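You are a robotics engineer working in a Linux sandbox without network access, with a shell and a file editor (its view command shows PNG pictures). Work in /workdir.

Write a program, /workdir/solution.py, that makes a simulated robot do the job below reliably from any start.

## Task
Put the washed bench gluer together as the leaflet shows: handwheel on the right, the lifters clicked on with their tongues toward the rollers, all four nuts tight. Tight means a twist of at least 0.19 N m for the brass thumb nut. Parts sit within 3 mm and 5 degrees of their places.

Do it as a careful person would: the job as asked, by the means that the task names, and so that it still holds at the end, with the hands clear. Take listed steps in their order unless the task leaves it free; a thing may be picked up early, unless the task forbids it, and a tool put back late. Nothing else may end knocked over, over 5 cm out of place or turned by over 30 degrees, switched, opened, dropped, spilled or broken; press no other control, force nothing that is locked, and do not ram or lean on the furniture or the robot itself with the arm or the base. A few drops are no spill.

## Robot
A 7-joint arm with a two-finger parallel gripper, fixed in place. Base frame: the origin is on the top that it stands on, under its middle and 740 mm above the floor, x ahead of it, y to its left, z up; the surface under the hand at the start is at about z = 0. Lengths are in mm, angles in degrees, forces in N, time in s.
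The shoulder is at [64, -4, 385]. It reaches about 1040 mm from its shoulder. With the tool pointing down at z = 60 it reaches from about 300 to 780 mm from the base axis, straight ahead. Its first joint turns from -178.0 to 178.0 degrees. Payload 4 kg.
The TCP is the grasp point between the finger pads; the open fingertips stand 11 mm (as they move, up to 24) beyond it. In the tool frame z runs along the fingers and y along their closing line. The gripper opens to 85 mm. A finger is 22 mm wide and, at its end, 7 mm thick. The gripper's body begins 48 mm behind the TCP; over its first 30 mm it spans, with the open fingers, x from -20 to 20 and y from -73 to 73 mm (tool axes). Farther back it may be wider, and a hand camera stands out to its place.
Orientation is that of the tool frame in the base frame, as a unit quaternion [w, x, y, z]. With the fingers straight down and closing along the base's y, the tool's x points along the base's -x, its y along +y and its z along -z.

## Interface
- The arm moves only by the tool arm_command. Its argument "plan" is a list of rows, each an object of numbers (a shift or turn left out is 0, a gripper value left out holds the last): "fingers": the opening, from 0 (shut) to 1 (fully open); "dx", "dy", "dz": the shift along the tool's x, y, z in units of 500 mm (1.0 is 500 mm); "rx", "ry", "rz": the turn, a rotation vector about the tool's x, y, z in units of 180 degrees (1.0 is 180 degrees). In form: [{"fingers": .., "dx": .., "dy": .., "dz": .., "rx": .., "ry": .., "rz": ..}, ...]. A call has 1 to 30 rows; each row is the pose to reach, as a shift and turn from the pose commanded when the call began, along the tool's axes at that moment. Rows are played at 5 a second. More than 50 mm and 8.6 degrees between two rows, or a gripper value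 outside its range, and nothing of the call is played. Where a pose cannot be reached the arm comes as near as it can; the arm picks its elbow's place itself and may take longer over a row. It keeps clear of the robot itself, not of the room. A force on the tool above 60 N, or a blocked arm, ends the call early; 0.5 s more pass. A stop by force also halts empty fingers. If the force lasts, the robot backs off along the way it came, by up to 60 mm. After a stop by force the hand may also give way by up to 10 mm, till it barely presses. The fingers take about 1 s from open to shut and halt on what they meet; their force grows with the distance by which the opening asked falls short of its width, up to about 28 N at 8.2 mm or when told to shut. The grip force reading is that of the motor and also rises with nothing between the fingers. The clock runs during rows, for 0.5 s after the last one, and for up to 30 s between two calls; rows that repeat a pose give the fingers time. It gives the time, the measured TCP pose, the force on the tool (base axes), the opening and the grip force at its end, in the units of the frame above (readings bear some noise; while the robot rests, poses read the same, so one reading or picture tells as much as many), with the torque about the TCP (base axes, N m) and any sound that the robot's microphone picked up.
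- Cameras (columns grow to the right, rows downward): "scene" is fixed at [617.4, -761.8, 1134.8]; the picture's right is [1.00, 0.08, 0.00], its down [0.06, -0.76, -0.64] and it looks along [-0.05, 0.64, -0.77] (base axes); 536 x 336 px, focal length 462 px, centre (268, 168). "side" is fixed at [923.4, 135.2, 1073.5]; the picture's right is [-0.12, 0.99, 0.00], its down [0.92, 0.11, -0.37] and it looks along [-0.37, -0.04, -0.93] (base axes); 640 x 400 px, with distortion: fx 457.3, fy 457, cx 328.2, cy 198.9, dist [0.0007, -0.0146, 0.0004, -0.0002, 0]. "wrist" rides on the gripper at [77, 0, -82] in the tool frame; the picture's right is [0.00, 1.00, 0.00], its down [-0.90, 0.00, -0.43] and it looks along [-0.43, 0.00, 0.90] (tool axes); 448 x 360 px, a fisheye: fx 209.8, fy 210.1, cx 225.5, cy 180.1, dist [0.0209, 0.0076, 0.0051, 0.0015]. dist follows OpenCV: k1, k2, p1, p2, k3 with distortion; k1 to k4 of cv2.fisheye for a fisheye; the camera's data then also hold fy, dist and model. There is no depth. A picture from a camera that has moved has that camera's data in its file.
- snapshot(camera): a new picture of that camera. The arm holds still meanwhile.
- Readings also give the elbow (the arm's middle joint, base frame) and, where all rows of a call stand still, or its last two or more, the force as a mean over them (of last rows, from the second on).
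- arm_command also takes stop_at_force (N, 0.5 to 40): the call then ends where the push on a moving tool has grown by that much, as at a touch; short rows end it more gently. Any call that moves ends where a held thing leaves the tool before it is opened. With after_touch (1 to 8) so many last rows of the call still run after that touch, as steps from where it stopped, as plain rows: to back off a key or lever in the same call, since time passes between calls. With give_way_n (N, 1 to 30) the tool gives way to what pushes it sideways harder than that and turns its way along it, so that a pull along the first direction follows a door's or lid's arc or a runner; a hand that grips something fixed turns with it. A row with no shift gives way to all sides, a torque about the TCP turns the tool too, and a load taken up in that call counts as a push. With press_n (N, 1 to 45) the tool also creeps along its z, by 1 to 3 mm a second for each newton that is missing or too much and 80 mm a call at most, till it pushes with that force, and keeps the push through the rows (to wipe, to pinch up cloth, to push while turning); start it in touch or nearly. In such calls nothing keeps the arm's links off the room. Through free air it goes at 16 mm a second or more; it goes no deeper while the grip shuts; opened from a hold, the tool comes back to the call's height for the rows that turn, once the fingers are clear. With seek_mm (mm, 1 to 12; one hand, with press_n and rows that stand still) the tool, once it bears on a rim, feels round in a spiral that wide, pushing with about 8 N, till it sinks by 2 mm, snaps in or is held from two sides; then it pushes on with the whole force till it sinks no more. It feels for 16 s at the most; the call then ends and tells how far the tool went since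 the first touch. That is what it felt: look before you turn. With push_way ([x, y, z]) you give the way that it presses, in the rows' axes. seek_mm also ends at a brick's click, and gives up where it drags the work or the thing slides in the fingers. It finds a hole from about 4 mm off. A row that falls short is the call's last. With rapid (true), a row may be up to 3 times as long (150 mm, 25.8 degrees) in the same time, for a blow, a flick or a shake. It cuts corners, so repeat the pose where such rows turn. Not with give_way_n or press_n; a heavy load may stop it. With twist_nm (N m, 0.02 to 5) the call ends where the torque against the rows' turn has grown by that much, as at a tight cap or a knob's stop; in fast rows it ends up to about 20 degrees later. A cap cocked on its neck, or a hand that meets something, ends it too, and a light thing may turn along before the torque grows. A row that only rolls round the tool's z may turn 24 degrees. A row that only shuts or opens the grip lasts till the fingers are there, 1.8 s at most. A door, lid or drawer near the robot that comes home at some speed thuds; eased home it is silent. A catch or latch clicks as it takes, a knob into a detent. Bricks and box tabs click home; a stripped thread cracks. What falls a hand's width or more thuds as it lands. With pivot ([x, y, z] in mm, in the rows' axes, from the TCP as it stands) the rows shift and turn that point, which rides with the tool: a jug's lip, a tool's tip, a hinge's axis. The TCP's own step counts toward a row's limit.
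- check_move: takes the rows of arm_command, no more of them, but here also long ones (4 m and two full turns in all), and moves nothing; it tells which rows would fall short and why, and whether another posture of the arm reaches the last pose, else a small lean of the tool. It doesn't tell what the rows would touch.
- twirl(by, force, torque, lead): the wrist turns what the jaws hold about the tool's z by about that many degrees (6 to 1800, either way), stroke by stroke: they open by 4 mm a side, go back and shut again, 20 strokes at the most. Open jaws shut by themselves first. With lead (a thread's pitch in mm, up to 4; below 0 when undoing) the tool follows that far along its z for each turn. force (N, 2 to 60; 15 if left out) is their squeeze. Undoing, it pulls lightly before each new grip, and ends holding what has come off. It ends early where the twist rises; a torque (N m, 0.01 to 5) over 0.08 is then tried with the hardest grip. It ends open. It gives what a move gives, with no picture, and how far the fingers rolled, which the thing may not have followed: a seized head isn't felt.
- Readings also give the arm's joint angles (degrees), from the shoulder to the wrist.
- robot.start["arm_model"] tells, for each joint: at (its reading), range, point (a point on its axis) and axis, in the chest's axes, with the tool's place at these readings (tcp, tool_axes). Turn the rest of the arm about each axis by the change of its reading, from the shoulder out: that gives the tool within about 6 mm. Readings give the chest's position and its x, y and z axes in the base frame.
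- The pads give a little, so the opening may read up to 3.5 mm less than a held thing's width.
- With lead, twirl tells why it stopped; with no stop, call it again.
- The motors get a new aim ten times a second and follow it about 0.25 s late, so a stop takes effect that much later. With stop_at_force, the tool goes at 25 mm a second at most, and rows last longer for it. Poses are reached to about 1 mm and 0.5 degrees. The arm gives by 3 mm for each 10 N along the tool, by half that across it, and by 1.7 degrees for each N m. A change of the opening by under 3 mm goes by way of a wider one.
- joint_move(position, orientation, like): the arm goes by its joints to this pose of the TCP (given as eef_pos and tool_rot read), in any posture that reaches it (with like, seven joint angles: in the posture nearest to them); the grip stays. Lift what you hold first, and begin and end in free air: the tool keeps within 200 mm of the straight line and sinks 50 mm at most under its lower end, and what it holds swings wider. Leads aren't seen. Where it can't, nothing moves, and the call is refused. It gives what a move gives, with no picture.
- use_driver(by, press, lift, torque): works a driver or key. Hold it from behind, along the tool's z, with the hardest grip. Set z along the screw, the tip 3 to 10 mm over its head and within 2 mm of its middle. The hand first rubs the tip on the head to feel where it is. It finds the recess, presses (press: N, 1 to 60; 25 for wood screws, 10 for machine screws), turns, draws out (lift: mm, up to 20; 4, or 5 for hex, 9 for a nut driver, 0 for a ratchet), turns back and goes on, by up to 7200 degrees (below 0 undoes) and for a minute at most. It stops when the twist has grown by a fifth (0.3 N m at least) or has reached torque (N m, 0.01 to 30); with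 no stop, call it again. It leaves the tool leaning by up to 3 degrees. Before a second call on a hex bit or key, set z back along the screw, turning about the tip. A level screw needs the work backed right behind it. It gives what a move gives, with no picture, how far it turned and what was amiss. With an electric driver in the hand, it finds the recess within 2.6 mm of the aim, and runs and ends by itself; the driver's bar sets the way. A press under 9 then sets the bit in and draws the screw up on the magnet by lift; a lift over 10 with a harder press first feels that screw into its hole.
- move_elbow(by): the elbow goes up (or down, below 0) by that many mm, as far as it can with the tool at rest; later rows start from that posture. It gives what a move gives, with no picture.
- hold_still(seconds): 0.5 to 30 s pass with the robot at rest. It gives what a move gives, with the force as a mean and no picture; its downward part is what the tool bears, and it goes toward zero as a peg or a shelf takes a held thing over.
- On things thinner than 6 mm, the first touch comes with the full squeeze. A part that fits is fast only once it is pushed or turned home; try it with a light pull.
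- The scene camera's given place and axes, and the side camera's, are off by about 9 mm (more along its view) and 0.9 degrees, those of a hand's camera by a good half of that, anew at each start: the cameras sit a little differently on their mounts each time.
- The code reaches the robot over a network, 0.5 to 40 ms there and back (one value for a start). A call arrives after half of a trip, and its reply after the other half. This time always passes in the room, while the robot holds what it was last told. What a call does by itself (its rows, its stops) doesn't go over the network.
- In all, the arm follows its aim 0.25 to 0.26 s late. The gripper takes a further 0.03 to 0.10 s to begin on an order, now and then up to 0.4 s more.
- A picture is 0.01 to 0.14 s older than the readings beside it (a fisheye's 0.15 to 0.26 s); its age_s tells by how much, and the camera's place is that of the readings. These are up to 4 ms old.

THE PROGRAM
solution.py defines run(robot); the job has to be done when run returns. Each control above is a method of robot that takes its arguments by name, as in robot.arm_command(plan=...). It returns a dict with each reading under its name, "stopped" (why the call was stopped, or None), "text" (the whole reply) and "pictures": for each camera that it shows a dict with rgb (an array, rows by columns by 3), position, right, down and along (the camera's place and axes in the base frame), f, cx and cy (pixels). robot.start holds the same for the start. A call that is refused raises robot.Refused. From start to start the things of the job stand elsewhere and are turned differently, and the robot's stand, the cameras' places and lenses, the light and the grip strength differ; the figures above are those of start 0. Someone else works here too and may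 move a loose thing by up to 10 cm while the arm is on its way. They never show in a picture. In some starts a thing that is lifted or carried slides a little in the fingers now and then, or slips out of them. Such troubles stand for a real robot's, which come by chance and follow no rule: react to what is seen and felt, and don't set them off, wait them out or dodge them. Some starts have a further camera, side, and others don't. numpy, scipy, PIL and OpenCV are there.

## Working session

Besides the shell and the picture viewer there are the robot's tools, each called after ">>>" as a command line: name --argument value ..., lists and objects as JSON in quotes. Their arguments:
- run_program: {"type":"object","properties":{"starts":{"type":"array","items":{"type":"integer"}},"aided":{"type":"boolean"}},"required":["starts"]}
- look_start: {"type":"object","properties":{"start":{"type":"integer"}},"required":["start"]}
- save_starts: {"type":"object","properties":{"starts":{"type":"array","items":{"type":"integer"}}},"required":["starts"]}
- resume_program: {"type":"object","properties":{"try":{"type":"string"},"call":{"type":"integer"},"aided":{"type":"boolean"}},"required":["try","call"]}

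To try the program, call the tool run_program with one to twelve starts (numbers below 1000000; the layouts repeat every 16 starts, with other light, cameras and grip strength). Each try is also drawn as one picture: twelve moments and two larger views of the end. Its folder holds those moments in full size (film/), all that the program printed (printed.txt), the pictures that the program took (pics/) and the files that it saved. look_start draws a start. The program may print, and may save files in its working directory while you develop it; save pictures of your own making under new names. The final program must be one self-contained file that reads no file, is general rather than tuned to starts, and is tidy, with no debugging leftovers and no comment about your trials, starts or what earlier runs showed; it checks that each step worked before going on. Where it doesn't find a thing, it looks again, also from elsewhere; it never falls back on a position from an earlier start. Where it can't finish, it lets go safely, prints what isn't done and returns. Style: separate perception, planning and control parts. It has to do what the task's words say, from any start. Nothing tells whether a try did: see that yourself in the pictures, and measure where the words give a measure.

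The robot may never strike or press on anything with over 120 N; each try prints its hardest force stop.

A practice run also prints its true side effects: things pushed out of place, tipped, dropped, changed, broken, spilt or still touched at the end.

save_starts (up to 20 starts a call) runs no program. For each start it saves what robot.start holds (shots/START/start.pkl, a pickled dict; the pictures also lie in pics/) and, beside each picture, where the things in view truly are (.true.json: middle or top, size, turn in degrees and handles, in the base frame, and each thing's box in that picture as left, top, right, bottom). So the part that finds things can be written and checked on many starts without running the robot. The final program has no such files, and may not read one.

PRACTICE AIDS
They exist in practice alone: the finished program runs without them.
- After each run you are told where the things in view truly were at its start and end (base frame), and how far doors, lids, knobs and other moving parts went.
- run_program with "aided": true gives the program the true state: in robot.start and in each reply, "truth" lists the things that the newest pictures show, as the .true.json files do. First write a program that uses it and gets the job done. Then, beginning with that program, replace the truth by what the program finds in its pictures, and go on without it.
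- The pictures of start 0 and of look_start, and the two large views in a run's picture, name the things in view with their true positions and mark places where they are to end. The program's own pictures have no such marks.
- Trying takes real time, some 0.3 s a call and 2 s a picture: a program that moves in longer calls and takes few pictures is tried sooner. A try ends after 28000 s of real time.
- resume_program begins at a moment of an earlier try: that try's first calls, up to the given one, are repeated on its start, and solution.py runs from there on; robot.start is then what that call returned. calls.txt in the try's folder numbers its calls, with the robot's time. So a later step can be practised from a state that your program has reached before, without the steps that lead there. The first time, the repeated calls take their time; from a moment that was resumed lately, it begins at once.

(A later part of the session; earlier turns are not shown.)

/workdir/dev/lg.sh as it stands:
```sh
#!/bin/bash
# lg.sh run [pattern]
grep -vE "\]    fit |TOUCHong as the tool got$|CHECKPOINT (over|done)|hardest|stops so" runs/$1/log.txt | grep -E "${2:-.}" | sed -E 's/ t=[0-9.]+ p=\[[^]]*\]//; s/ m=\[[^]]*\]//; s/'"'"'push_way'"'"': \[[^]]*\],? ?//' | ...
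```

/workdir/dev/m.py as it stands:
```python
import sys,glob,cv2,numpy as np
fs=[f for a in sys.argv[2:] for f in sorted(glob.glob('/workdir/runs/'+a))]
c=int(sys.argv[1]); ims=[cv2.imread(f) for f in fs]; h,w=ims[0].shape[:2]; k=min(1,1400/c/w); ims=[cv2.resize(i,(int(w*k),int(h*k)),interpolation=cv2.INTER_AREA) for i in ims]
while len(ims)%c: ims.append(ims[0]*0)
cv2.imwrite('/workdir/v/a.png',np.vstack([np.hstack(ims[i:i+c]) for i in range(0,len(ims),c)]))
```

>>> run_program --starts '[2,6,14,8]'

```text
start 2: the program ran to its end; ended at 2228 s after 996 calls; force stops 0; side effects: none; picture: runs/029_start2/film.png
truly, at the start (base frame, mm): glue trough middle [625.0, 415.0, 14.0], turned 178.0 degrees; brass glue roller middle [674.0, 276.0, 25.0], turned 99.0 degrees; rubber feed roller middle [691.0, 206.0, 24.0], turned 99.0 degrees; blue bearing block middle [405.0, 221.0, 17.0], turned -134.0 degrees; black top strap middle [-34.0, 415.0, 6.0], turned 67.0 degrees; blue bearing block middle [15.0, 510.0, 17.0], turned 65.0 degrees; black top strap middle [170.0, 491.0, 6.0], turned 107.0 degrees; feed table middle [149.0, 298.0, 22.0], turned -173.0 degrees; brass thumb nut middle [261.0, 459.0, 6.0], turned -72.0 degrees; brass thumb nut middle [265.0, 518.0, 6.0], turned 176.0 degrees; brass thumb nut middle [148.0, 379.0, 6.0], turned 146.0 degrees; brass thumb nut middle [72.0, 383.0, 6.0], turned -56.0 degrees; white sheet lifter middle [482.0, 445.0, 12.0], turned 159.0 degrees; white sheet lifter middle [411.0, 460.0, 12.0], turned 22.0 degrees; white sheet lifter middle [254.0, 381.0, 12.0], turned 28.0 degrees; leaflet middle [417.0, 30.0, 133.0], turned -171.0 degrees
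truly, at the end (base frame, mm): glue trough middle [415.0, 310.0, 24.0], turned 0.0 degrees; brass glue roller middle [410.0, 310.0, 48.0], turned 90.0 degrees; rubber feed roller middle [414.0, 311.0, 81.0], turned 90.0 degrees; blue bearing block middle [493.0, 310.0, 69.0], turned 180.0 degrees; black top strap middle [337.0, 311.0, 92.0], turned 179.0 degrees; blue bearing block middle [336.0, 310.0, 69.0], turned 180.0 degrees; black top strap middle [494.0, 311.0, 92.0], turned 0.0 degrees; feed table middle [415.0, 354.0, 73.0], turned 180.0 degrees; brass thumb nut middle [493.0, 284.0, 104.0], turned -143.0 degrees; brass thumb nut middle [337.0, 336.0, 104.0], turned 136.0 degrees; brass thumb nut middle [337.0, 284.0, 104.0], turned 89.0 degrees; brass thumb nut middle [493.0, 336.0, 104.0], turned -162.0 degrees; white sheet lifter middle [415.0, 276.0, 60.0], turned -180.0 degrees; white sheet lifter middle [457.0, 276.0, 60.0], turned -180.0 degrees; white sheet lifter middle [373.0, 276.0, 60.0], turned -180.0 degrees; leaflet middle [417.0, 30.0, 133.0], turned -171.0 degrees
ok ['a thumb nut may not be tight', 'a thumb nut may not be tight', 'a thumb nut may not be tight', 'a thumb nut may not be tight'] real 2064 calls 996

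start 6: the program ran to its end; ended at 683 s after 390 calls; force stops 0; side effects: none; picture: runs/029_start6/film.png
truly, at the start (base frame, mm): glue trough middle [598.0, 403.0, 14.0], turned 126.0 degrees; brass glue roller middle [643.0, 288.0, 25.0], turned 89.0 degrees; rubber feed roller middle [647.0, 216.0, 24.0], turned 89.0 degrees; blue bearing block middle [-2.0, 386.0, 17.0], turned 135.0 degrees; black top strap middle [369.0, 201.0, 6.0], turned 105.0 degrees; blue bearing block middle [422.0, 489.0, 17.0], turned -93.0 degrees; black top strap middle [241.0, 500.0, 6.0], turned -112.0 degrees; feed table middle [140.0, 366.0, 10.0], turned -128.0 degrees; brass thumb nut middle [347.0, 481.0, 6.0], turned 149.0 degrees; brass thumb nut middle [184.0, 347.0, 6.0], turned -118.0 degrees; brass thumb nut middle [111.0, 394.0, 6.0], turned -39.0 degrees; brass thumb nut middle [44.0, 493.0, 6.0], turned -150.0 degrees; white sheet lifter middle [487.0, 422.0, 12.0], turned 139.0 degrees; white sheet lifter middle [413.0, 427.0, 12.0], turned -138.0 degrees; white sheet lifter middle [260.0, 368.0, 12.0], turned -56.0 degrees; leaflet middle [463.0, 48.0, 133.0], turned 173.0 degrees
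truly, at the end (base frame, mm): glue trough middle [414.0, 311.0, 24.0], turned 0.0 degrees; brass glue roller middle [410.0, 310.0, 48.0], turned 90.0 degrees; rubber feed roller middle [647.0, 215.0, 24.0], turned 89.0 degrees; blue bearing block middle [-2.0, 386.0, 17.0], turned 135.0 degrees; black top strap middle [369.0, 201.0, 6.0], turned 105.0 degrees; blue bearing block middle [422.0, 489.0, 17.0], turned -93.0 degrees; black top strap middle [241.0, 500.0, 6.0], turned -112.0 degrees; feed table middle [140.0, 366.0, 10.0], turned -128.0 degrees; brass thumb nut middle [347.0, 481.0, 6.0], turned 149.0 degrees; brass thumb nut middle [184.0, 347.0, 6.0], turned -118.0 degrees; brass thumb nut middle [111.0, 394.0, 6.0], turned -39.0 degrees; brass thumb nut middle [44.0, 493.0, 6.0], turned -150.0 degrees; white sheet lifter middle [457.0, 276.0, 60.0], turned -180.0 degrees; white sheet lifter middle [415.0, 276.0, 60.0], turned 180.0 degrees; white sheet lifter middle [357.0, 284.0, 60.0], turned -107.0 degrees; feed table rest middle [160.0, 225.0, 6.0], turned -180.0 degrees
Trouble('the sheet lifter is no longer where it was') real 731 calls 390

start 14: the program ran to its end; ended at 2313 s after 1026 calls; force stops 0; side effects: none; picture: runs/029_start14/film.png
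truly, at the start (base frame, mm): glue trough middle [499.0, -739.0, 14.0], turned 80.0 degrees; brass glue roller middle [291.0, -685.0, 25.0], turned 21.0 degrees; rubber feed roller middle [226.0, -717.0, 24.0], turned 21.0 degrees; blue bearing block middle [409.0, -73.0, 17.0], turned -139.0 degrees; black top strap middle [302.0, 35.0, 6.0], turned 154.0 degrees; blue bearing block middle [383.0, -266.0, 17.0], turned -94.0 degrees; black top strap middle [444.0, 53.0, 6.0], turned -29.0 degrees; feed table middle [263.0, -155.0, 22.0], turned 72.0 degrees; brass thumb nut middle [353.0, -189.0, 6.0], turned -110.0 degrees; brass thumb nut middle [486.0, -291.0, 6.0], turned -159.0 degrees; brass thumb nut middle [412.0, -208.0, 6.0], turned 143.0 degrees; brass thumb nut middle [507.0, -181.0, 6.0], turned 16.0 degrees; white sheet lifter middle [397.0, -615.0, 12.0], turned -145.0 degrees; white sheet lifter middle [465.0, -459.0, 12.0], turned -115.0 degrees; white sheet lifter middle [516.0, -377.0, 12.0], turned 130.0 degrees; feed table rest middle [264.0, -155.0, 6.0], turned 72.0 degrees
truly, at the end (base frame, mm): glue trough middle [311.0, -414.0, 24.0], turned -90.0 degrees; brass glue roller middle [310.0, -411.0, 48.0], turned 0.0 degrees; rubber feed roller middle [309.0, -414.0, 81.0], turned 0.0 degrees; blue bearing block middle [309.0, -336.0, 69.0], turned 90.0 degrees; black top strap middle [310.0, -494.0, 92.0], turned 90.0 degrees; blue bearing block middle [309.0, -493.0, 69.0], turned -90.0 degrees; black top strap middle [311.0, -337.0, 92.0], turned -91.0 degrees; feed table middle [355.0, -416.0, 73.0], turned 90.0 degrees; brass thumb nut middle [336.0, -337.0, 104.0], turned 93.0 degrees; brass thumb nut middle [284.0, -493.0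, 104.0], turned 11.0 degrees; brass thumb nut middle [284.0, -337.0, 104.0], turned 77.0 degrees; brass thumb nut middle [336.0, -493.0, 104.0], turned -92.0 degrees; white sheet lifter middle [275.0, -373.0, 60.0], turned 90.0 degrees; white sheet lifter middle [275.0, -415.0, 60.0], turned 90.0 degrees; white sheet lifter middle [275.0, -457.0, 60.0], turned 90.0 degrees; leaflet middle [15.0, -426.0, 133.0], turned 92.0 degrees
ok ['a thumb nut may not be tight', 'a thumb nut may not be tight', 'a thumb nut may not be tight', 'a thumb nut may not be tight'] real 2230 calls 1026

start 8: the program ran to its end; ended at 2630 s after 1018 calls; force stops 0; side effects: none; picture: runs/029_start8/film.png
truly, at the start (base frame, mm): glue trough middle [702.0, 411.0, 14.0], turned -149.0 degrees; brass glue roller middle [676.0, 291.0, 25.0], turned 90.0 degrees; rubber feed roller middle [682.0, 219.0, 24.0], turned 90.0 degrees; blue bearing block middle [450.0, 474.0, 17.0], turned 123.0 degrees; black top strap middle [205.0, 383.0, 6.0], turned 159.0 degrees; blue bearing block middle [143.0, 477.0, 17.0], turned -91.0 degrees; black top strap middle [228.0, 475.0, 6.0], turned 162.0 degrees; feed table middle [192.0, 268.0, 22.0], turned 154.0 degrees; brass thumb nut middle [283.0, 457.0, 6.0], turned 94.0 degrees; brass thumb nut middle [55.0, 418.0, 6.0], turned 113.0 degrees; brass thumb nut middle [132.0, 373.0, 6.0], turned -83.0 degrees; brass thumb nut middle [-5.0, 425.0, 6.0], turned 15.0 degrees; white sheet lifter middle [582.0, 464.0, 12.0], turned -1.0 degrees; white sheet lifter middle [383.0, 538.0, 12.0], turned -123.0 degrees; white sheet lifter middle [310.0, 512.0, 12.0], turned -132.0 degrees; feed table rest middle [193.0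, 269.0, 6.0], turned 154.0 degrees
truly, at the end (base frame, mm): glue trough middle [414.0, 310.0, 24.0], turned -180.0 degrees; brass glue roller middle [409.0, 310.0, 48.0], turned 90.0 degrees; rubber feed roller middle [414.0, 309.0, 81.0], turned 90.0 degrees; blue bearing block middle [494.0, 309.0, 69.0], turned 0.0 degrees; black top strap middle [493.0, 310.0, 92.0], turned 0.0 degrees; blue bearing block middle [337.0, 309.0, 69.0], turned 0.0 degrees; black top strap middle [337.0, 310.0, 92.0], turned -1.0 degrees; feed table middle [415.0, 355.0, 73.0], turned -180.0 degrees; brass thumb nut middle [493.0, 284.0, 104.0], turned -72.0 degrees; brass thumb nut middle [493.0, 336.0, 104.0], turned -33.0 degrees; brass thumb nut middle [337.0, 336.0, 104.0], turned 141.0 degrees; brass thumb nut middle [337.0, 284.0, 104.0], turned 144.0 degrees; white sheet lifter middle [373.0, 275.0, 60.0], turned -179.0 degrees; white sheet lifter middle [457.0, 275.0, 60.0], turned -179.0 degrees; white sheet lifter middle [415.0, 275.0, 60.0], turned -179.0 degrees; leaflet middle [392.0, 25.0, 133.0], turned -171.0 degrees
ok ['a thumb nut may not be tight', 'a thumb nut may not be tight', 'a thumb nut may not be tight', 'a thumb nut may not be tight'] real 2706 calls 1018
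```

```bash
cd /workdir; grep -E "twist_nm" runs/029_start2/log.txt | head -6 | sed -E 's/ t=[0-9.]+ p=\[[^]]*\]//' | cut -c1-260; for s in 2 14 8; do echo "== $s"; grep -c "twist_nm" runs/029_start$s/log.txt; dev/lg.sh 029_start$s 'TROUB|final|rub|heard: (t|p|c)|REFUS|check:' 170 | tr '\n' ';' | cut -c1-1700; echo; done; echo == 6; grep -vE "fit |elbow|CHECKP" runs/029_start6/log.txt | grep -A32 -m1 "left the tool" | cut -c1-200
```

```text
   [505] arm_comm 30 {'twist_nm': 0.33} f=[-0.2, 0.6, -0.5] m=[0.03, -0.04, 0.0] w=24.4 q7=-77 stopped in row 6: the torque grew by the amount asked; the commanded pose is now the measured one
   [511] arm_comm 30 {'twist_nm': 0.33} f=[-1.5, -1.4, -0.3] m=[-0.02, -0.02, -0.03] w=24.3 q7=-77 stopped in row 7: the torque grew by the amount asked; the commanded pose is now the measured one
   [516] arm_comm 30 {'twist_nm': 0.33} f=[0.2, 0.4, 0.6] m=[0.01, -0.07, 0.06] w=24.4 q7=-78 stopped in row 7: the torque grew by the amount asked; the commanded pose is now the measured one
   [520] arm_comm 30 {'twist_nm': 0.33} f=[-0.7, -1.1, 1.3] m=[-0.04, -0.02, 0.01] w=24.5 q7=-78 stopped in row 7: the torque grew by the amount asked; the commanded pose is now the measured one
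   [524] arm_comm 30 {'twist_nm': 0.22} f=[-0.5, -1.0, 0.8] m=[-0.07, 0.03, -0.02] w=24.5 q7=-76 stopped in row 8: the torque grew by the amount asked; the commanded pose is now the measured one
   [530] arm_comm 30 {'twist_nm': 0.33} f=[-0.4, 0.2, 0.2] m=[-0.03, 0.06, 0.04] w=24.4 q7=-78 stopped in row 7: the torque grew by the amount asked; the commanded pose is now the measured one
== 2
55
[283] rub 0.25;[313] rub -0.28;[374] rub 0.19;[422] TROUBLE the top strap is not in the fingers as it was taken;[449] rub 0.03;[995] final sheet lifter 0.88 0.31;[995] final sheet lifter 0.87 1.0;[995] final sheet lifter 0.77 0.71;[995] final feed table 0.81 0.79;[995] final feed roller 0.72 2.29;[995] final top strap 0.68 1.09;[995] final top strap 0.88 -0.07;[995] final thumb nut 0.87 0.46;[995] final thumb nut 0.86 0.23;[995] final thumb nut 0.81 -0.19;[995] final thumb nut 0.75 0.62;

== 14
56
[235] TROUBLE the sheet lifter is not in the fingers as it was taken;[321] rub 0.11;[352] rub -0.03;[436] rub 0.36;[465] rub 0.03;[1025] final sheet lifter 0.85 0.66;[1025] final sheet lifter 0.78 0.55;[1025] final sheet lifter 0.87 0.41;[1025] final feed table 0.81 -0.01;[1025] final feed roller 0.86 1.02;[1025] final top strap 0.8 0.66;[1025] final top strap 0.78 0.92;[1025] final thumb nut 0.87 0.11;[1025] final thumb nut 0.89 0.4;[1025] final thumb nut 0.81 0.16;[1025] final thumb nut 0.78 0.58;

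== 8
11
[276] rub 0.24;[309] rub 0.19;[370] rub -0.26;[402] rub 1.55;[707] TROUBLE the fingers missed the thumb nut;[1017] final sheet lifter 0.79 0.17;[1017] final sheet lifter 0.85 0.35;[1017] final sheet lifter 0.72 0.31;[1017] final feed table 0.84 0.25;[1017] final feed roller 0.83 0.91;[1017] final top strap 0.69 1.89;[1017] final top strap 0.79 1.03;[1017] final thumb nut 0.83 0.35;[1017] final thumb nut 0.86 0.35;[1017] final thumb nut 0.83 0.11;[1017] final thumb nut 0.77 0.28;

== 6
   [226] arm_comm 16 {} t=329.0 p=[365.1, 274.2, 208.6] f=[0.5, 0.6, -1.0] m=[-0.01, -0.02, -0.02] w=0.1 q7=-112 heard: thud | stopped in row 11: the held thing left the tool; the commanded pose is no
[226] TROUBLE the arm stopped on its way: stopped in row 11: the held thing left the tool; the commanded pose is now the measured one
[234] confirm 0.44 rise -0.44 1.3
[240] confirm 0.45 rise 0.14 1.35
[245] confirm 0.42 rise 0.19 1.1
[249] TROUBLE the fingers cannot get at the sheet lifter
[310] hover sheet lifter [183.78 387.7   12.02] moved 3.17 1.07 score 0.62
[314] grip 0.0 14.0 off [ 0.04  0.51 -0.2 ] force 23.4
[320] TROUBLE the fingers missed the sheet lifter
[324] hover sheet lifter [141.03 331.95  12.  ] moved 5.79 2.49 score 0.58
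[329] hover sheet lifter [141.95 334.07  12.  ] moved 18.71 175.45 score 0.57
[333] hover sheet lifter [133.78 323.08  12.  ] moved 7.31 177.29 score 0.57
[337] hover sheet lifter [135.47 324.83  11.99] moved 2.41 0.86 score 0.58
[341] hover sheet lifter [144.65 337.83  11.99] moved 5.07 174.69 score 0.58
[341] TROUBLE the sheet lifter cannot be made out
[345] hover sheet lifter [141.93 334.46  12.02] moved 1.32 1.77 score 0.53
[349] grip 0.0 14.0 off [ 0.18  0.86 -0.43] force 23.5
[355] TROUBLE the fingers missed the sheet lifter
[359] TROUBLE the fingers cannot get at the sheet lifter
[363] hover sheet lifter [182.49 387.53  12.  ] moved 0.0 0.0 score 0.58
[367] grip 0.1 14.0 off [-1.03 -0.83  0.63] force 20.5
[373] TROUBLE the fingers missed the sheet lifter
[390] TROUBLE the sheet lifter is no longer where it was
Traceback (most recent call last):
  File "solution.py", line 2054, in run
    try: end = main(r) or end
               ~~~~^^^
  File "solution.py", line 2073, in run
    job.fit(seat)
    ~~~~~~~^^^^^^
  File "solution.py", line 1935, in fit
    self.place(seat)
    ~~~~~~~~~~^^^^^^
```

```bash
cd /workdir; grep -vE "elbow|CHECKP" runs/029_start2/log.txt | grep -E "^ *\[4(0[5-9]|[12][0-9])\]" | cut -c1-170; echo;  grep -vE "elbow|CHECKP" runs/029_start14/log.txt | grep -E "^ *\[2(2[0-9]|3[0-9])\]" | cut -c1-170; echo; grep -vE "elbow|CHECKP" runs/029_start8/log.txt | grep -E "^ *\[(69[0-9]|7[01][0-9])\]" | cut -c1-170; python dev/m.py 3 029_start6/o_0234.png 029_start6/o_0240.png 029_start6/o_0245.png 029_start2/o_041[0-9].png 029_start14/o_02[23]*.png
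```

```text
   [406] arm_comm 11 {'stop_at_force': 2.5} t=581.0 p=[339.2, 448.1, 30.0] f=[-0.6, -0.5, -0.3] m=[0.07, 0.05, 0.02] w=16.1 q7=18 stopped in row 10: TOUCHong as the tool 
[406] put down at 0.03 [-0.6 -0.5 -0.3]
[413] hover top strap [339.32 445.05   5.93] moved 0.77 0.28 score 0.79
[419] grip 16.0 15.8 off [ 0.56 -0.46 -0.13] force 30.3
[422]    fit 0.02 [0.16 0.   0.  ] 0.0
[422]    fit 0.02 [ 0.25  0.   -0.1 ] 0.05
[422]    fit 0.2 [10.7   0.   11.83] -7.24
[422] held 0.08 w 0.1 force [-1.   0.5  0.3]
[422] TROUBLE the top strap is not in the fingers as it was taken
   [424] arm_comm 20 {'stop_at_force': 15.0} t=602.4 p=[339.8, 462.0, 74.6] f=[0.5, 0.0, -0.4] m=[-0.01, 0.03, -0.03] w=0.1 q7=20 stopped in row 1: the held thing left th

[223] grip 14.1 14.0 off [-0.18 -0.24  1.26] force 37.8
[226]    fit 0.29 [ 0.84 -0.    0.  ] -0.0
[226]    fit 0.3 [-0.36 -0.    1.98] -0.31
[226]    fit 0.3 [-0.83 -0.    2.65] -0.16
[226] held 0.29 w 14.1 force [-0.2 -0.2 -0.3]
[235] TROUBLE the sheet lifter is not in the fingers as it was taken
[239] hover sheet lifter [ 397.27 -614.58   12.  ] moved 0.1 0.25 score 0.87

[699] hover thumb nut [ 54.73 418.07   6.12] moved 0.38 0.0 score 0.86
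[707] TROUBLE the fingers missed the thumb nut
[713] hover thumb nut [ -5.48 425.36   6.1 ] moved 0.3 0.0 score 0.92
[719] grip 24.5 24.2 off [-0.31 -0.76 -0.12] force 20.6
```

View /workdir/v/a.png

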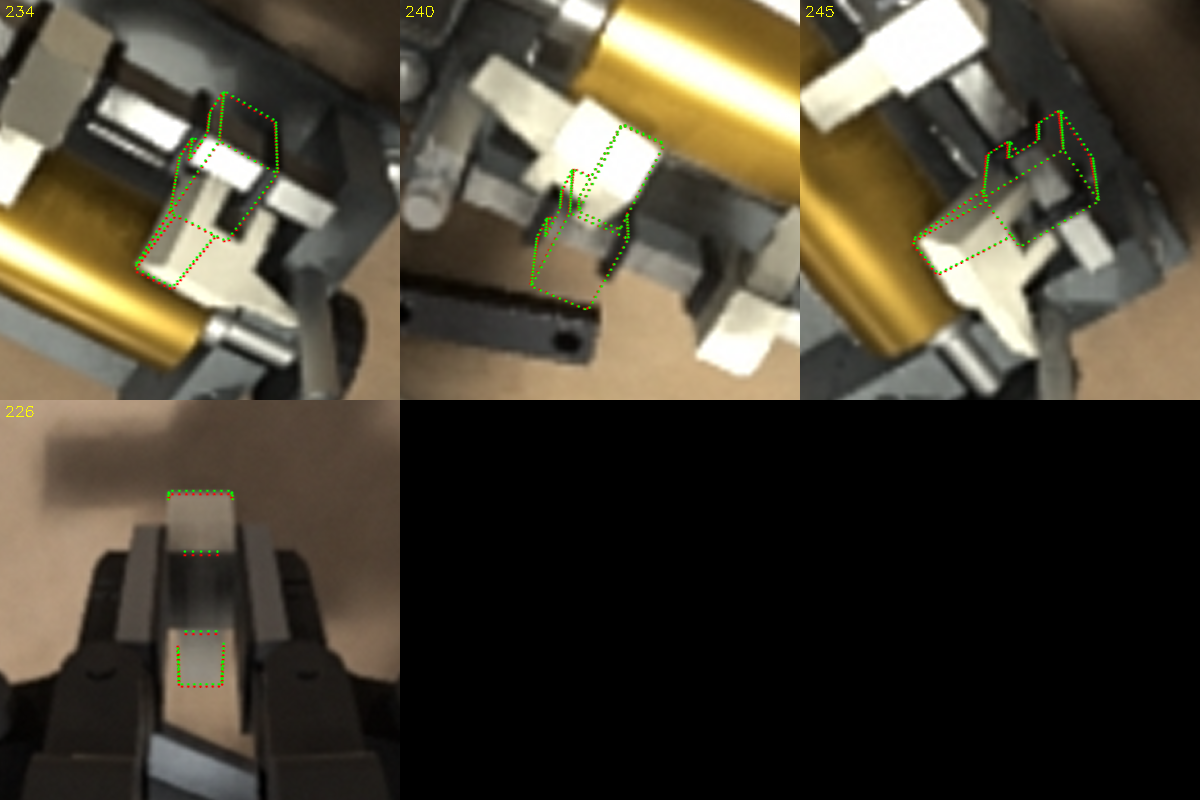

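```bash
cd /workdir; wc -l src/*.py; cat build.sh; cat src/a_head.py src/b_shape.py src/c_parts.py
```

```text
   84 src/a_head.py
  132 src/b_shape.py
  222 src/c_parts.py
  244 src/d_percep.py
  238 src/e_find.py
   50 src/f_scene.py
  174 src/g_plan.py
  220 src/h_grasp.py
  150 src/i_control.py
  108 src/j_eyes.py
  359 src/k_job.py
 1981 total
#!/bin/bash
# build.sh [dev files...]
cd /workdir; cat src/*.py "$@" > solution.py; python -c "import ast;ast.parse(open('solution.py').read())" && wc -l solution.py
"""Puts the bench gluer together: trough, glue roller, lifters, feed table, blocks, feed roller, straps, nuts.

Lengths are in mm.  A pose is a 4 x 4 matrix.  The file has four parts: models, perception, planning, control.
"""
import contextlib
import functools
import itertools
import re

import cv2
import numpy as np
from scipy.optimize import least_squares
from scipy.spatial import ConvexHull, cKDTree
from scipy.spatial.transform import Rotation

X, Y, Z = np.eye(3)


def unit(v):
    v = np.asarray(v, float)
    return v / (np.linalg.norm(v, axis=-1, keepdims=True) + 1e-12)


def turn(rotvec):
    return cv2.Rodrigues(np.asarray(rotvec, float))[0]


def turn_about(axis, degrees):
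    return turn(np.asarray(axis, float) * np.radians(degrees))


def rotvec_of(R):
    return Rotation.from_matrix(R).as_rotvec()


def pose(p=(0, 0, 0), R=None):
    T = np.eye(4)
    T[:3, 3] = p
    if R is not None:
        T[:3, :3] = R
    return T


def flat_pose(x, y, z=0.0, yaw=0.0):
    return pose((x, y, z), turn_about(Z, yaw))


def inverse(T):
    return pose(-T[:3, :3].T @ T[:3, 3], T[:3, :3].T)


def apply(T, P):
    return np.asarray(P, float) @ T[:3, :3].T + T[:3, 3]


def shifted(T, d):
    return pose(T[:3, 3] + d, T[:3, :3])


def yaw_of(T):
    return np.degrees(np.arctan2(T[1, 0], T[0, 0]))


def angle_between(A, B):
    return np.degrees(np.linalg.norm(rotvec_of(A[:3, :3].T @ B[:3, :3])))


def distance(A, B):
    return np.linalg.norm(A[:3, 3] - B[:3, 3])


def degrees_apart(u, v):
    return np.degrees(np.arccos(np.clip(u @ v, -1, 1)))


def between(A, B, t):
    """The pose a share t of the way from A to B."""
    R = A[:3, :3] @ turn(t * rotvec_of(A[:3, :3].T @ B[:3, :3]))
    return pose((1 - t) * A[:3, 3] + t * B[:3, 3], R)


def ramp(x, low, high):
    return np.clip((x - low) / (high - low), 0, 1)


# ====================================================================== models

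class Box:
    """A convex solid with eight corners, indexed by their side in x, y and z."""

    def __init__(self, xs, ys, zs, paint="grey", corners=None):
        self.paint = paint
        c = np.array(list(itertools.product(sorted(xs), sorted(ys), sorted(zs))), float)
        self.corners = c if corners is None else corners(c)
        grid = self.corners.reshape(2, 2, 2, 3)
        self.faces = [np.moveaxis(grid, a, 0)[s] for a in range(3) for s in (0, 1)]
        middle = self.corners.mean(0)
        normals = unit([np.cross(f[1, 1] - f[0, 0], f[1, 0] - f[0, 1]) for f in self.faces])
        centres = np.array([f.mean((0, 1)) for f in self.faces])
        self.normals = normals * np.sign(((centres - middle) * normals).sum(1))[:, None]
        self.offsets = (centres * self.normals).sum(1)
        self.wire = np.vstack([self.corners] + [P for P, _ in self.edges(25.0)])

    def edges(self, step):
        grid = self.corners.reshape(2, 2, 2, 3)
        for axis in range(3):
            first, last = np.moveaxis(grid, axis, 0).reshape(2, 4, 3)
            for a, b in zip(first, last):
                n = int(np.linalg.norm(b - a) / step + 0.37)
                if n:
                    yield a + (np.arange(n)[:, None] + 0.5) / n * (b - a), np.tile(unit(b - a), (n, 1))

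    def skin(self, step):
        for f, normal in zip(self.faces, self.normals):
            n, m = (max(1, int(np.linalg.norm(e - f[0, 0]) / step + 0.6)) for e in (f[1, 0], f[0, 1]))
            u, v = (g.reshape(-1, 1) for g in np.meshgrid((np.arange(n) + 0.5) / n, (np.arange(m) + 0.5) / m))
            P = (1 - u) * ((1 - v) * f[0, 0] + v * f[0, 1]) + u * ((1 - v) * f[1, 0] + v * f[1, 1])
            yield P, np.tile(normal, (len(P), 1))


class Rod:
    """A cylinder along one of the model's axes."""

    def __init__(self, axis, through, span, radius, paint="steel"):
        self.paint, self.radius = paint, radius
        self.axis, self.u, self.v = np.roll(np.eye(3), -axis, 0)
        base = np.insert(np.array(through, float), axis, 0.0)
        self.ends = np.array([base + s * self.axis for s in sorted(span)])
        ring = self.ring(12)
        self.normals = np.vstack([ring, -self.axis, self.axis])
        self.offsets = np.r_[ring @ base + 0.966 * radius, -min(span), max(span)]
        self.corners = self.wire = np.vstack([e + radius * ring for e in self.ends])

    def ring(self, n):
        a = np.arange(n)[:, None] * 2 * np.pi / n
        return np.cos(a) * self.u + np.sin(a) * self.v

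    def stations(self, step):
        n = max(1, int(np.linalg.norm(self.ends[1] - self.ends[0]) / step + 0.37))
        return self.ends[0] + (np.arange(n)[:, None] + 0.5) / n * (self.ends[1] - self.ends[0])

    def edges(self, step):
        ring = self.ring(max(12, int(2 * np.pi * self.radius / step + 0.37)))
        for end in self.ends:
            yield end + self.radius * ring, np.cross(self.axis, ring)

    def outline(self, eye, step):
        """The two lines along which the mantle is seen edge-on from eye."""
        off = eye - self.ends[0]
        off = off - (off @ self.axis) * self.axis
        c = min(self.radius / (np.linalg.norm(off) + 1e-9), 0.99)
        toward = unit(off)
        P = self.stations(step)
        for side in (1, -1):
            n = c * toward + side * np.sqrt(1 - c * c) * np.cross(self.axis, toward)
            yield P + self.radius * n, np.tile(self.axis, (len(P), 1))

    def skin(self, step):
        ring = self.ring(max(8, int(2 * np.pi * self.radius / step)))
        for p in self.stations(step):
            yield p + self.radius * ring, ring
        for end, sign in zip(self.ends, (-1, 1)):
            yield end + 0.7 * self.radius * ring, np.tile(sign * self.axis, (len(ring), 1))


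class Shape:
    """A rigid thing: convex solids, and upright bores as (x, y, z of both mouths, radius)."""

    def __init__(self, solids, bores=(), step=3.0):
        self.solids, self.step = solids, step
        width = max(len(s.offsets) for s in solids)
        pick = [np.minimum(np.arange(width), len(s.offsets) - 1) for s in solids]
        self.normals = np.array([s.normals[i] for s, i in zip(solids, pick)])
        self.offsets = np.array([s.offsets[i] for s, i in zip(solids, pick)])
        self.corners = np.vstack([s.corners for s in solids])
        self.low, self.high = self.corners.min(0), self.corners.max(0)
        self.radius = np.linalg.norm(self.corners, axis=1).max()
        P, T = (np.vstack(a) for a in zip(*[e for s in solids for e in s.edges(step)]))
        keep = self.on_crease(P, T)
        mouths = [e for x, y, zs, r in bores for e in Rod(2, (x, y), zs, r).edges(step)]
        self.points = np.vstack([P[keep]] + [e[0] for e in mouths])
        self.tangents = np.vstack([T[keep]] + [e[1] for e in mouths])
        skins = [(P, N, [s.paint] * len(P)) for s in solids for P, N in s.skin(1.5 * step)]
        P, N, paint = (np.concatenate(a) for a in zip(*skins))
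        keep = self.clearance(P + 0.3 * N) > 0.1
        for x, y, _, r in bores:
            keep &= np.hypot(P[:, 0] - x, P[:, 1] - y) > r + 1.0
        self.skin, self.skin_normals, self.paint = P[keep], N[keep], paint[keep]
        self.hull = np.vstack([self.skin, self.points, self.corners])

    def clearance(self, P):
        """A lower bound of each point's distance from the shape; below 0 inside it."""
        d = (P @ self.normals.reshape(-1, 3).T).reshape(len(P), *self.offsets.shape) - self.offsets
        return d.max(2).min(1)

    def on_crease(self, P, T):
        """Tells true edges from seams where solids meet flush or lie inside each other."""
        u = unit(np.cross(T, np.eye(3)[np.abs(T).argmin(1)]))
        v = np.cross(T, u)
        angles = (np.arange(8) + 0.5) * np.pi / 4
        inside = sum(self.clearance(P + 0.25 * (np.cos(a) * u + np.sin(a) * v)) < 0 for a in angles)
        return (inside != 4) & (inside < 8)

    def edges(self, eye):
        lines = [e for s in self.solids if isinstance(s, Rod) for e in s.outline(eye, self.step)]
        return np.vstack([self.points] + [e[0] for e in lines]), np.vstack([self.tangents] + [e[1] for e in lines])

    def hides(self, eye, P, grow=-0.15):
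        """Which points lie behind or in the shape, seen from eye."""
        gap = self.offsets + grow - self.normals @ eye
        rate = ((P - eye) @ self.normals.reshape(-1, 3).T).reshape(len(P), *gap.shape)
        t = gap / np.where(np.abs(rate) < 1e-9, 1e-9, rate)
        enter = np.where(rate <= -1e-9, t, 0.0).max(2)
        leave = np.where(rate > -1e-9, t, 1.0).min(2)
        return (np.maximum(enter, 0.0) < np.minimum(leave, 1.0)).any(1)


def frame_shape():
    """Origin on the bench under the rollers' axis; x to the right, y to the back."""
    solids = [Box((-107, 107), (-73.2, 57.3), (0, 10.4)), Box((-75, 75), (41, 49), (42.5, 57.8))]
    for k in (1, -1):
        wall = (70 * k, 85.8 * k)
        solids += [Box(wall, (-40.2, 53.8), (10.4, 43)), Box(wall, (-40.2, -5.5), (43, 52)),
                   Box(wall, (5.5, 53.8), (43, 52)), Box(wall, (-71.8, -40.2), (10.4, 63)),
                   Rod(2, (78 * k, -56), (63, 72), 2.9), Box((-60, 60), (29.3 * k, 32.2 * k), (10.4, 16.5))]
        solids += [Rod(2, (78 * k, y), (52, 115), 3.8) for y in (-26, 26)]
        solids += [Box((x + 7.9 * k, x + 11.4 * k), (38.3, 51.5), (43, 62)) for x in (-42, 0, 42)]
    return Shape(solids, step=3.5)


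def leaflet_shape():
    def sheet(foot):
        return Box((-215, 215), (0, 1), (0, 265), "paper",
                   lambda c: c + np.where(c[:, 2:] > 0, 55, foot) * Y)
    return Shape([sheet(-96), sheet(96)], step=9.0)


def trough_shape():
    walls = [Box((-68.4, 68.4), (28 * k, 26 * k), (2, 28)) for k in (1, -1)]
    ends = [Box((68.4 * k, 66.4 * k), (-26, 26), (2, 28)) for k in (1, -1)]
    shape = Shape([Box((-68.4, 68.4), (-28, 28), (0, 2))] + walls + ends)
    straight = (np.abs(shape.points[:, :2]) < (62, 22)).any(1)
    shape.points, shape.tangents = shape.points[straight], shape.tangents[straight]
    return shape


def roller_shape(radius, collar, shaft, paint, wheel=()):
    return Shape([Rod(0, (0, 0), (-59.6, 59.6), radius, paint), Rod(0, (0, 0), (-68.4, 68.4), collar),
                  Rod(0, (0, 0), (-89.5, 89.5), shaft), *wheel])


def lifter_shape():
    def taper(c):
        c[:, 2] = np.where(c[:, 1] < -20, np.where(c[:, 2] > 18, 18.8, 18.0), c[:, 2])
        return c
    legs = [Box((-7, 7), (4 * k, 10 * k), (0, 10.5), "white") for k in (1, -1)]
    return Shape([Box((-7, 7), (-10, 10), (10.5, 24), "white"), *legs,
                  Box((-5, 5), (-31, -10), (14, 21.3), "white", taper)], step=1.5)


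def table_shape():
    fences = [Box((44.7 * k, 51.2 * k), (-16, 25.5), (5.3, 18.8)) for k in (1, -1)]
    plate = [Box((-86.8, 86.8), (-16, 14.8), (0, 5.3)), Box((-61.8, 61.8), (14.8, 38.8), (0, 5.3))]
    return Shape(plate + fences, [(x, 0, (0, 5.3), 3.4) for x in (-78, 78)])


def block_shape():
    halves = [Box((-7.9, 7.9), (4.2 * k, 34.8 * k), (25, 34), "blue") for k in (1, -1)]
    return Shape([Box((-7.9, 7.9), (-34.8, 34.8), (0, 25), "blue"), *halves],
                 [(0, y, (0, 34), 4.5) for y in (-26, 26)], 2.0)


def strap_shape():
    return Shape([Box((-7.9, 7.9), (-34.9, 34.9), (0, 11.9), "black")],
                 [(0, y, (0, 11.9), 4.5) for y in (-26, 26)], 2.0)


def nut_shape():
    return Shape([Rod(2, (0, 0), (0, 12), 12.1, "brass")], [(0, 0, (0, 12), 4.3)], 2.0)


def rest_shape(inner, outer, half, height, bar, bar_height):
    cheeks = [Box((inner * k, outer * k), (-half, half), (0, height), "wood") for k in (1, -1)]
    return Shape(cheeks + [Box((-inner, inner), (-bar, bar), (0, bar_height), "wood")])


def fingertip(opening):
    """How far the fingertips stand beyond the TCP; they swing forward as they shut."""
    return np.sqrt(57.5 ** 2 - (opening / 2 - 5.5) ** 2) - 33.0


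def hand_solids(opening):
    """The gripper and its camera in the tool frame."""
    tip, half = fingertip(opening), opening / 2
    solids = []
    for k in (1, -1):
        def link(thickness, near, far):
            def lean(c):
                back = c[:, 2] < tip - 60
                c[back, 1] = k * np.where(np.abs(c[back, 1]) > half + 10, far, 5)
                return c
            return Box((-thickness, thickness), (k * half, k * near), (-72, tip - 44), corners=lean)
        solids += [Box((-11, 11), (k * half, k * (half + 7.5)), (tip - 38, tip)),
                   Box((-7.5, 7.5), (k * (half + 7.5), k * (half + 14.5)), (tip - 44, tip - 6)),
                   Box((-15, 15), (k * half, k * (half + 17)), (tip - 46, tip - 38)),
                   link(19.5, half + 22, 34), link(14, half + 34, 66 + 0.07 * opening),
                   Box((-19.5, 19.5), (0, k * (66 + 0.09 * opening)), (-100, -72))]
    return solids + [Box((-32, 32), (-30, 30), (-85, -50)), Box((-58, 40), (-44, 44), (-135, -80)),
                     Box((40, 103), (-17, 17), (-135, -84)), Box((-48, 48), (-48, 48), (-300, -135))]


@functools.lru_cache(maxsize=None)
def _hand_shape(opening):
    return Shape(hand_solids(opening), step=8.0)


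def hand_shape(opening):
    return _hand_shape(int(round(opening)))


class Grip:
    """Two opposite faces to hold: the closing axis, the box between the faces, and how deep the pads must reach."""

    def __init__(self, axis, low, high, cost=0.0, shifts=(0,), least=6.0):
        self.axis, self.cost, self.shifts, self.least = np.eye(3)[axis], cost, shifts, least
        self.centre, self.half = np.add(low, high) / 2, np.subtract(high, low) / 2
        self.width = 2 * self.half[axis]


class Kind:
    """A sort of thing: its shape and paint, the turns that leave it the same, how it may lie and be held."""

    def __init__(self, name, shape, paint, count=1, twins=(), spin=None, heights=(0.0,), falls=(), grips=()):
        self.name, self.shape, self.paint, self.count = name, shape, paint, count
        self.spin, self.heights, self.grips = spin, heights, grips
        self.middle = (shape.low + shape.high) / 2 if spin is None else (shape.low + shape.high) / 2 * Z
        self.twins = [np.eye(4)] + [self.turned(axis, 180) for axis in twins]
        self.turns_alike = spin is Z or any(axis is Z for axis in twins)
        self.lies = [pose((*-self.middle[:2], heights[0]))] + [self.lying(self.turned(*fall)) for fall in falls]

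    def turned(self, axis, degrees):
        return pose(self.middle, turn_about(axis, degrees)) @ pose(-self.middle)

    def lying(self, T):
        """T, shifted so that the thing rests on the bench with its middle over the origin."""
        return shifted(T, (*-self.middle[:2], -apply(T, self.shape.corners)[:, 2].min()))


FRAME = Kind("frame", frame_shape(), "grey")
LEAFLET = Kind("leaflet", leaflet_shape(), "paper")
ROLLER_REST = Kind("roller rest", rest_shape(70, 86, 54, 28, 7, 10), "wood", twins=[Z])
TABLE_REST = Kind("feed table rest", rest_shape(30, 40, 38, 12, 7, 8), "wood", twins=[Z])
TROUGH = Kind("glue trough", trough_shape(), "grey", twins=[Z], falls=[(X, 90), (X, 180)],
              grips=[Grip(1, (-60, y - 1, 2.5), (60, y + 1, 28), 0, (0, -20, 20), 14) for y in (-27, 27)]
              + [Grip(0, (x - 1, -24, 2.5), (x + 1, 24, 28), 6, least=16) for x in (-67.4, 67.4)]
              + [Grip(1, (-60, -28, 0), (60, 28, 28), 1, (0, -20, 20), 10)])
GLUE_ROLLER = Kind("glue roller", roller_shape(20, 8, 4.9, "brass", [Rod(0, (0, 0), (89, 101), 20.2, "black")]),
                   "brass", spin=X, heights=(25.0, 20.0),
                   grips=[Grip(1, (-55, -20, -12.5), (59, 20, 12.5), 0, (0, -12, 12), 18)])
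LIFTER = Kind("sheet lifter", lifter_shape(), "white", 3, falls=[(Y, 90), (Y, -90), (Y, 180), (X, -90)],
              grips=[Grip(0, (-7, -10, 0), (7, 10, 24), 0, (0, -3, 3, -6, 6)), Grip(1, (-5, -31, 8), (5, 10, 24), 8, least=9),
                     Grip(2, (-7, -10, 0), (7, 10, 24), 2)])
TABLE = Kind("feed table", table_shape(), "grey", heights=(12.0, 0.0), falls=[(Y, 180)],
             grips=[Grip(1, (-28, -16, -8), (28, 38.8, 5.3), least=4)]
             + [Grip(0, (x - 3.25, -16, 4.3), (x + 3.25, 25.5, 18.8), 1, (0, -8, 8), 9) for x in (-47.95, 47.95)])
BLOCK = Kind("bearing block", block_shape(), "blue", 2, twins=[Z], falls=[(Y, 90), (Y, 180), (X, 90)],
             grips=[Grip(0, (-7.9, -35, 0), (7.9, 35, 34), 0, (0, -18, 18), 11), Grip(1, (-8, -34.8, 0), (8, 34.8, 34), 3),
                    Grip(2, (-8, -35, 0), (8, 35, 34), 3)])
FEED_ROLLER = Kind("feed roller", roller_shape(12, 7, 4, "red"), "red", twins=[Z], spin=X, heights=(24.0, 12.0),
                   grips=[Grip(1, (-59, -12, -12), (59, 12, 12), 0, (0, -15, 15), 16)])
STRAP = Kind("top strap", strap_shape(), "black", 2, twins=[Z, X, Y], falls=[(Y, 90)],
             grips=[Grip(0, (-7.9, -35, 0), (7.9, 35, 11.9), 0, (0, -18, 18)), Grip(1, (-8, -34.9, 0), (8, 34.9, 11.9), 3),
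                    Grip(2, (-7.9, -35, 0), (7.9, 35, 11.9), 3)])
NUT = Kind("thumb nut", nut_shape(), "brass", 4, twins=[X], spin=Z, falls=[(X, 90)],
           grips=[Grip(1, (-12, -12.1, 0), (12, 12.1, 12)), Grip(2, (-12, -12, 0), (12, 12, 12), 3, least=10)])
PARTS = (TROUGH, GLUE_ROLLER, LIFTER, TABLE, BLOCK, FEED_ROLLER, STRAP, NUT)
STAND = Kind("robot's stand", Shape([Box((-128, 128), (-128, 228), (0, 102)), Rod(2, (60, 0), (102, 440), 55)], step=9.0), "")
POST = Kind("robot's post", Shape([Rod(2, (0, 0), (102, 130), 45), Rod(2, (0, 0), (130, 900), 30)], step=9.0), "")


class Seat:
    """A part's place on the frame.

    entry: how far above it the part first meets its guides; stop: how far above it the part comes to rest
    without being turned; lean: how far the tool may lean.
    """

    def __init__(self, kind, place, entry, lean=0, stop=0.0):
        self.kind, self.place, self.entry, self.lean, self.stop = kind, pose(place), entry, lean, stop


SEATS = ([Seat(TROUGH, (0, 0, 10.4), 42, 25), Seat(GLUE_ROLLER, (0, 0, 48), 9, 35)]
         + [Seat(LIFTER, (x, 45, 48), 14) for x in (0, -42, 42)] + [Seat(TABLE, (0, -56, 63), 9, 20)]
         + [Seat(BLOCK, (x, 0, 52), 63) for x in (-78, 78)] + [Seat(FEED_ROLLER, (0, 0, 81), 9, 35)]
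         + [Seat(STRAP, (x, 0, 86), 29) for x in (-78, 78)]
         + [Seat(NUT, (x, y, 98), 17, stop=8.0) for x, y in ((-78, 26), (78, -26), (78, 26), (-78, -26))])
THREAD_PITCH, TIGHT_TWIST = 1.25, 0.19


class Thing:
    """One thing of a kind at a pose in the base frame, with how well a view bears it out."""

    def __init__(self, kind, T, score=1.0, view=None):
        self.kind, self.T, self.score, self.view = kind, T, score, view
        self.shape, self.setbacks = kind.shape, 0

    @property
    def trust(self):
        return self.score - 0.2 * self.setbacks

    @property
    def middle(self):
        return apply(self.T, self.kind.middle)


def gap(shape, T, thing, horizon):
    """The least distance between a shape at T and a thing, up to horizon."""
    into = inverse(thing.T) @ T
    if np.linalg.norm(into[:3, 3]) > shape.radius + thing.shape.radius + horizon:
        return horizon
    low, high = thing.shape.low - horizon, thing.shape.high + horizon
    corners = apply(into, shape.corners)
    if (corners.min(0) > high).any() or (corners.max(0) < low).any():
        return horizon
    P = apply(into, shape.hull)
    P = P[((P > low) & (P < high)).all(1)]
    if not len(P):
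        return horizon
    Q = apply(inverse(into), thing.shape.hull)
    Q = Q[((Q > shape.low - horizon) & (Q < shape.high + horizon)).all(1)]
    return min(thing.shape.clearance(P).min(), shape.clearance(Q).min(initial=horizon))


def overlaps(thing, others):
    """Whether a good share of a thing would lie inside another one, or that one inside it."""
    def share(a, b):
        return np.mean(b.shape.clearance(apply(inverse(b.T) @ a.T, a.shape.skin)) < 1.0)
    return any(max(share(thing, t), share(t, thing)) > 0.3 for t in others if gap(thing.shape, thing.T, t, 1) < 0)
```

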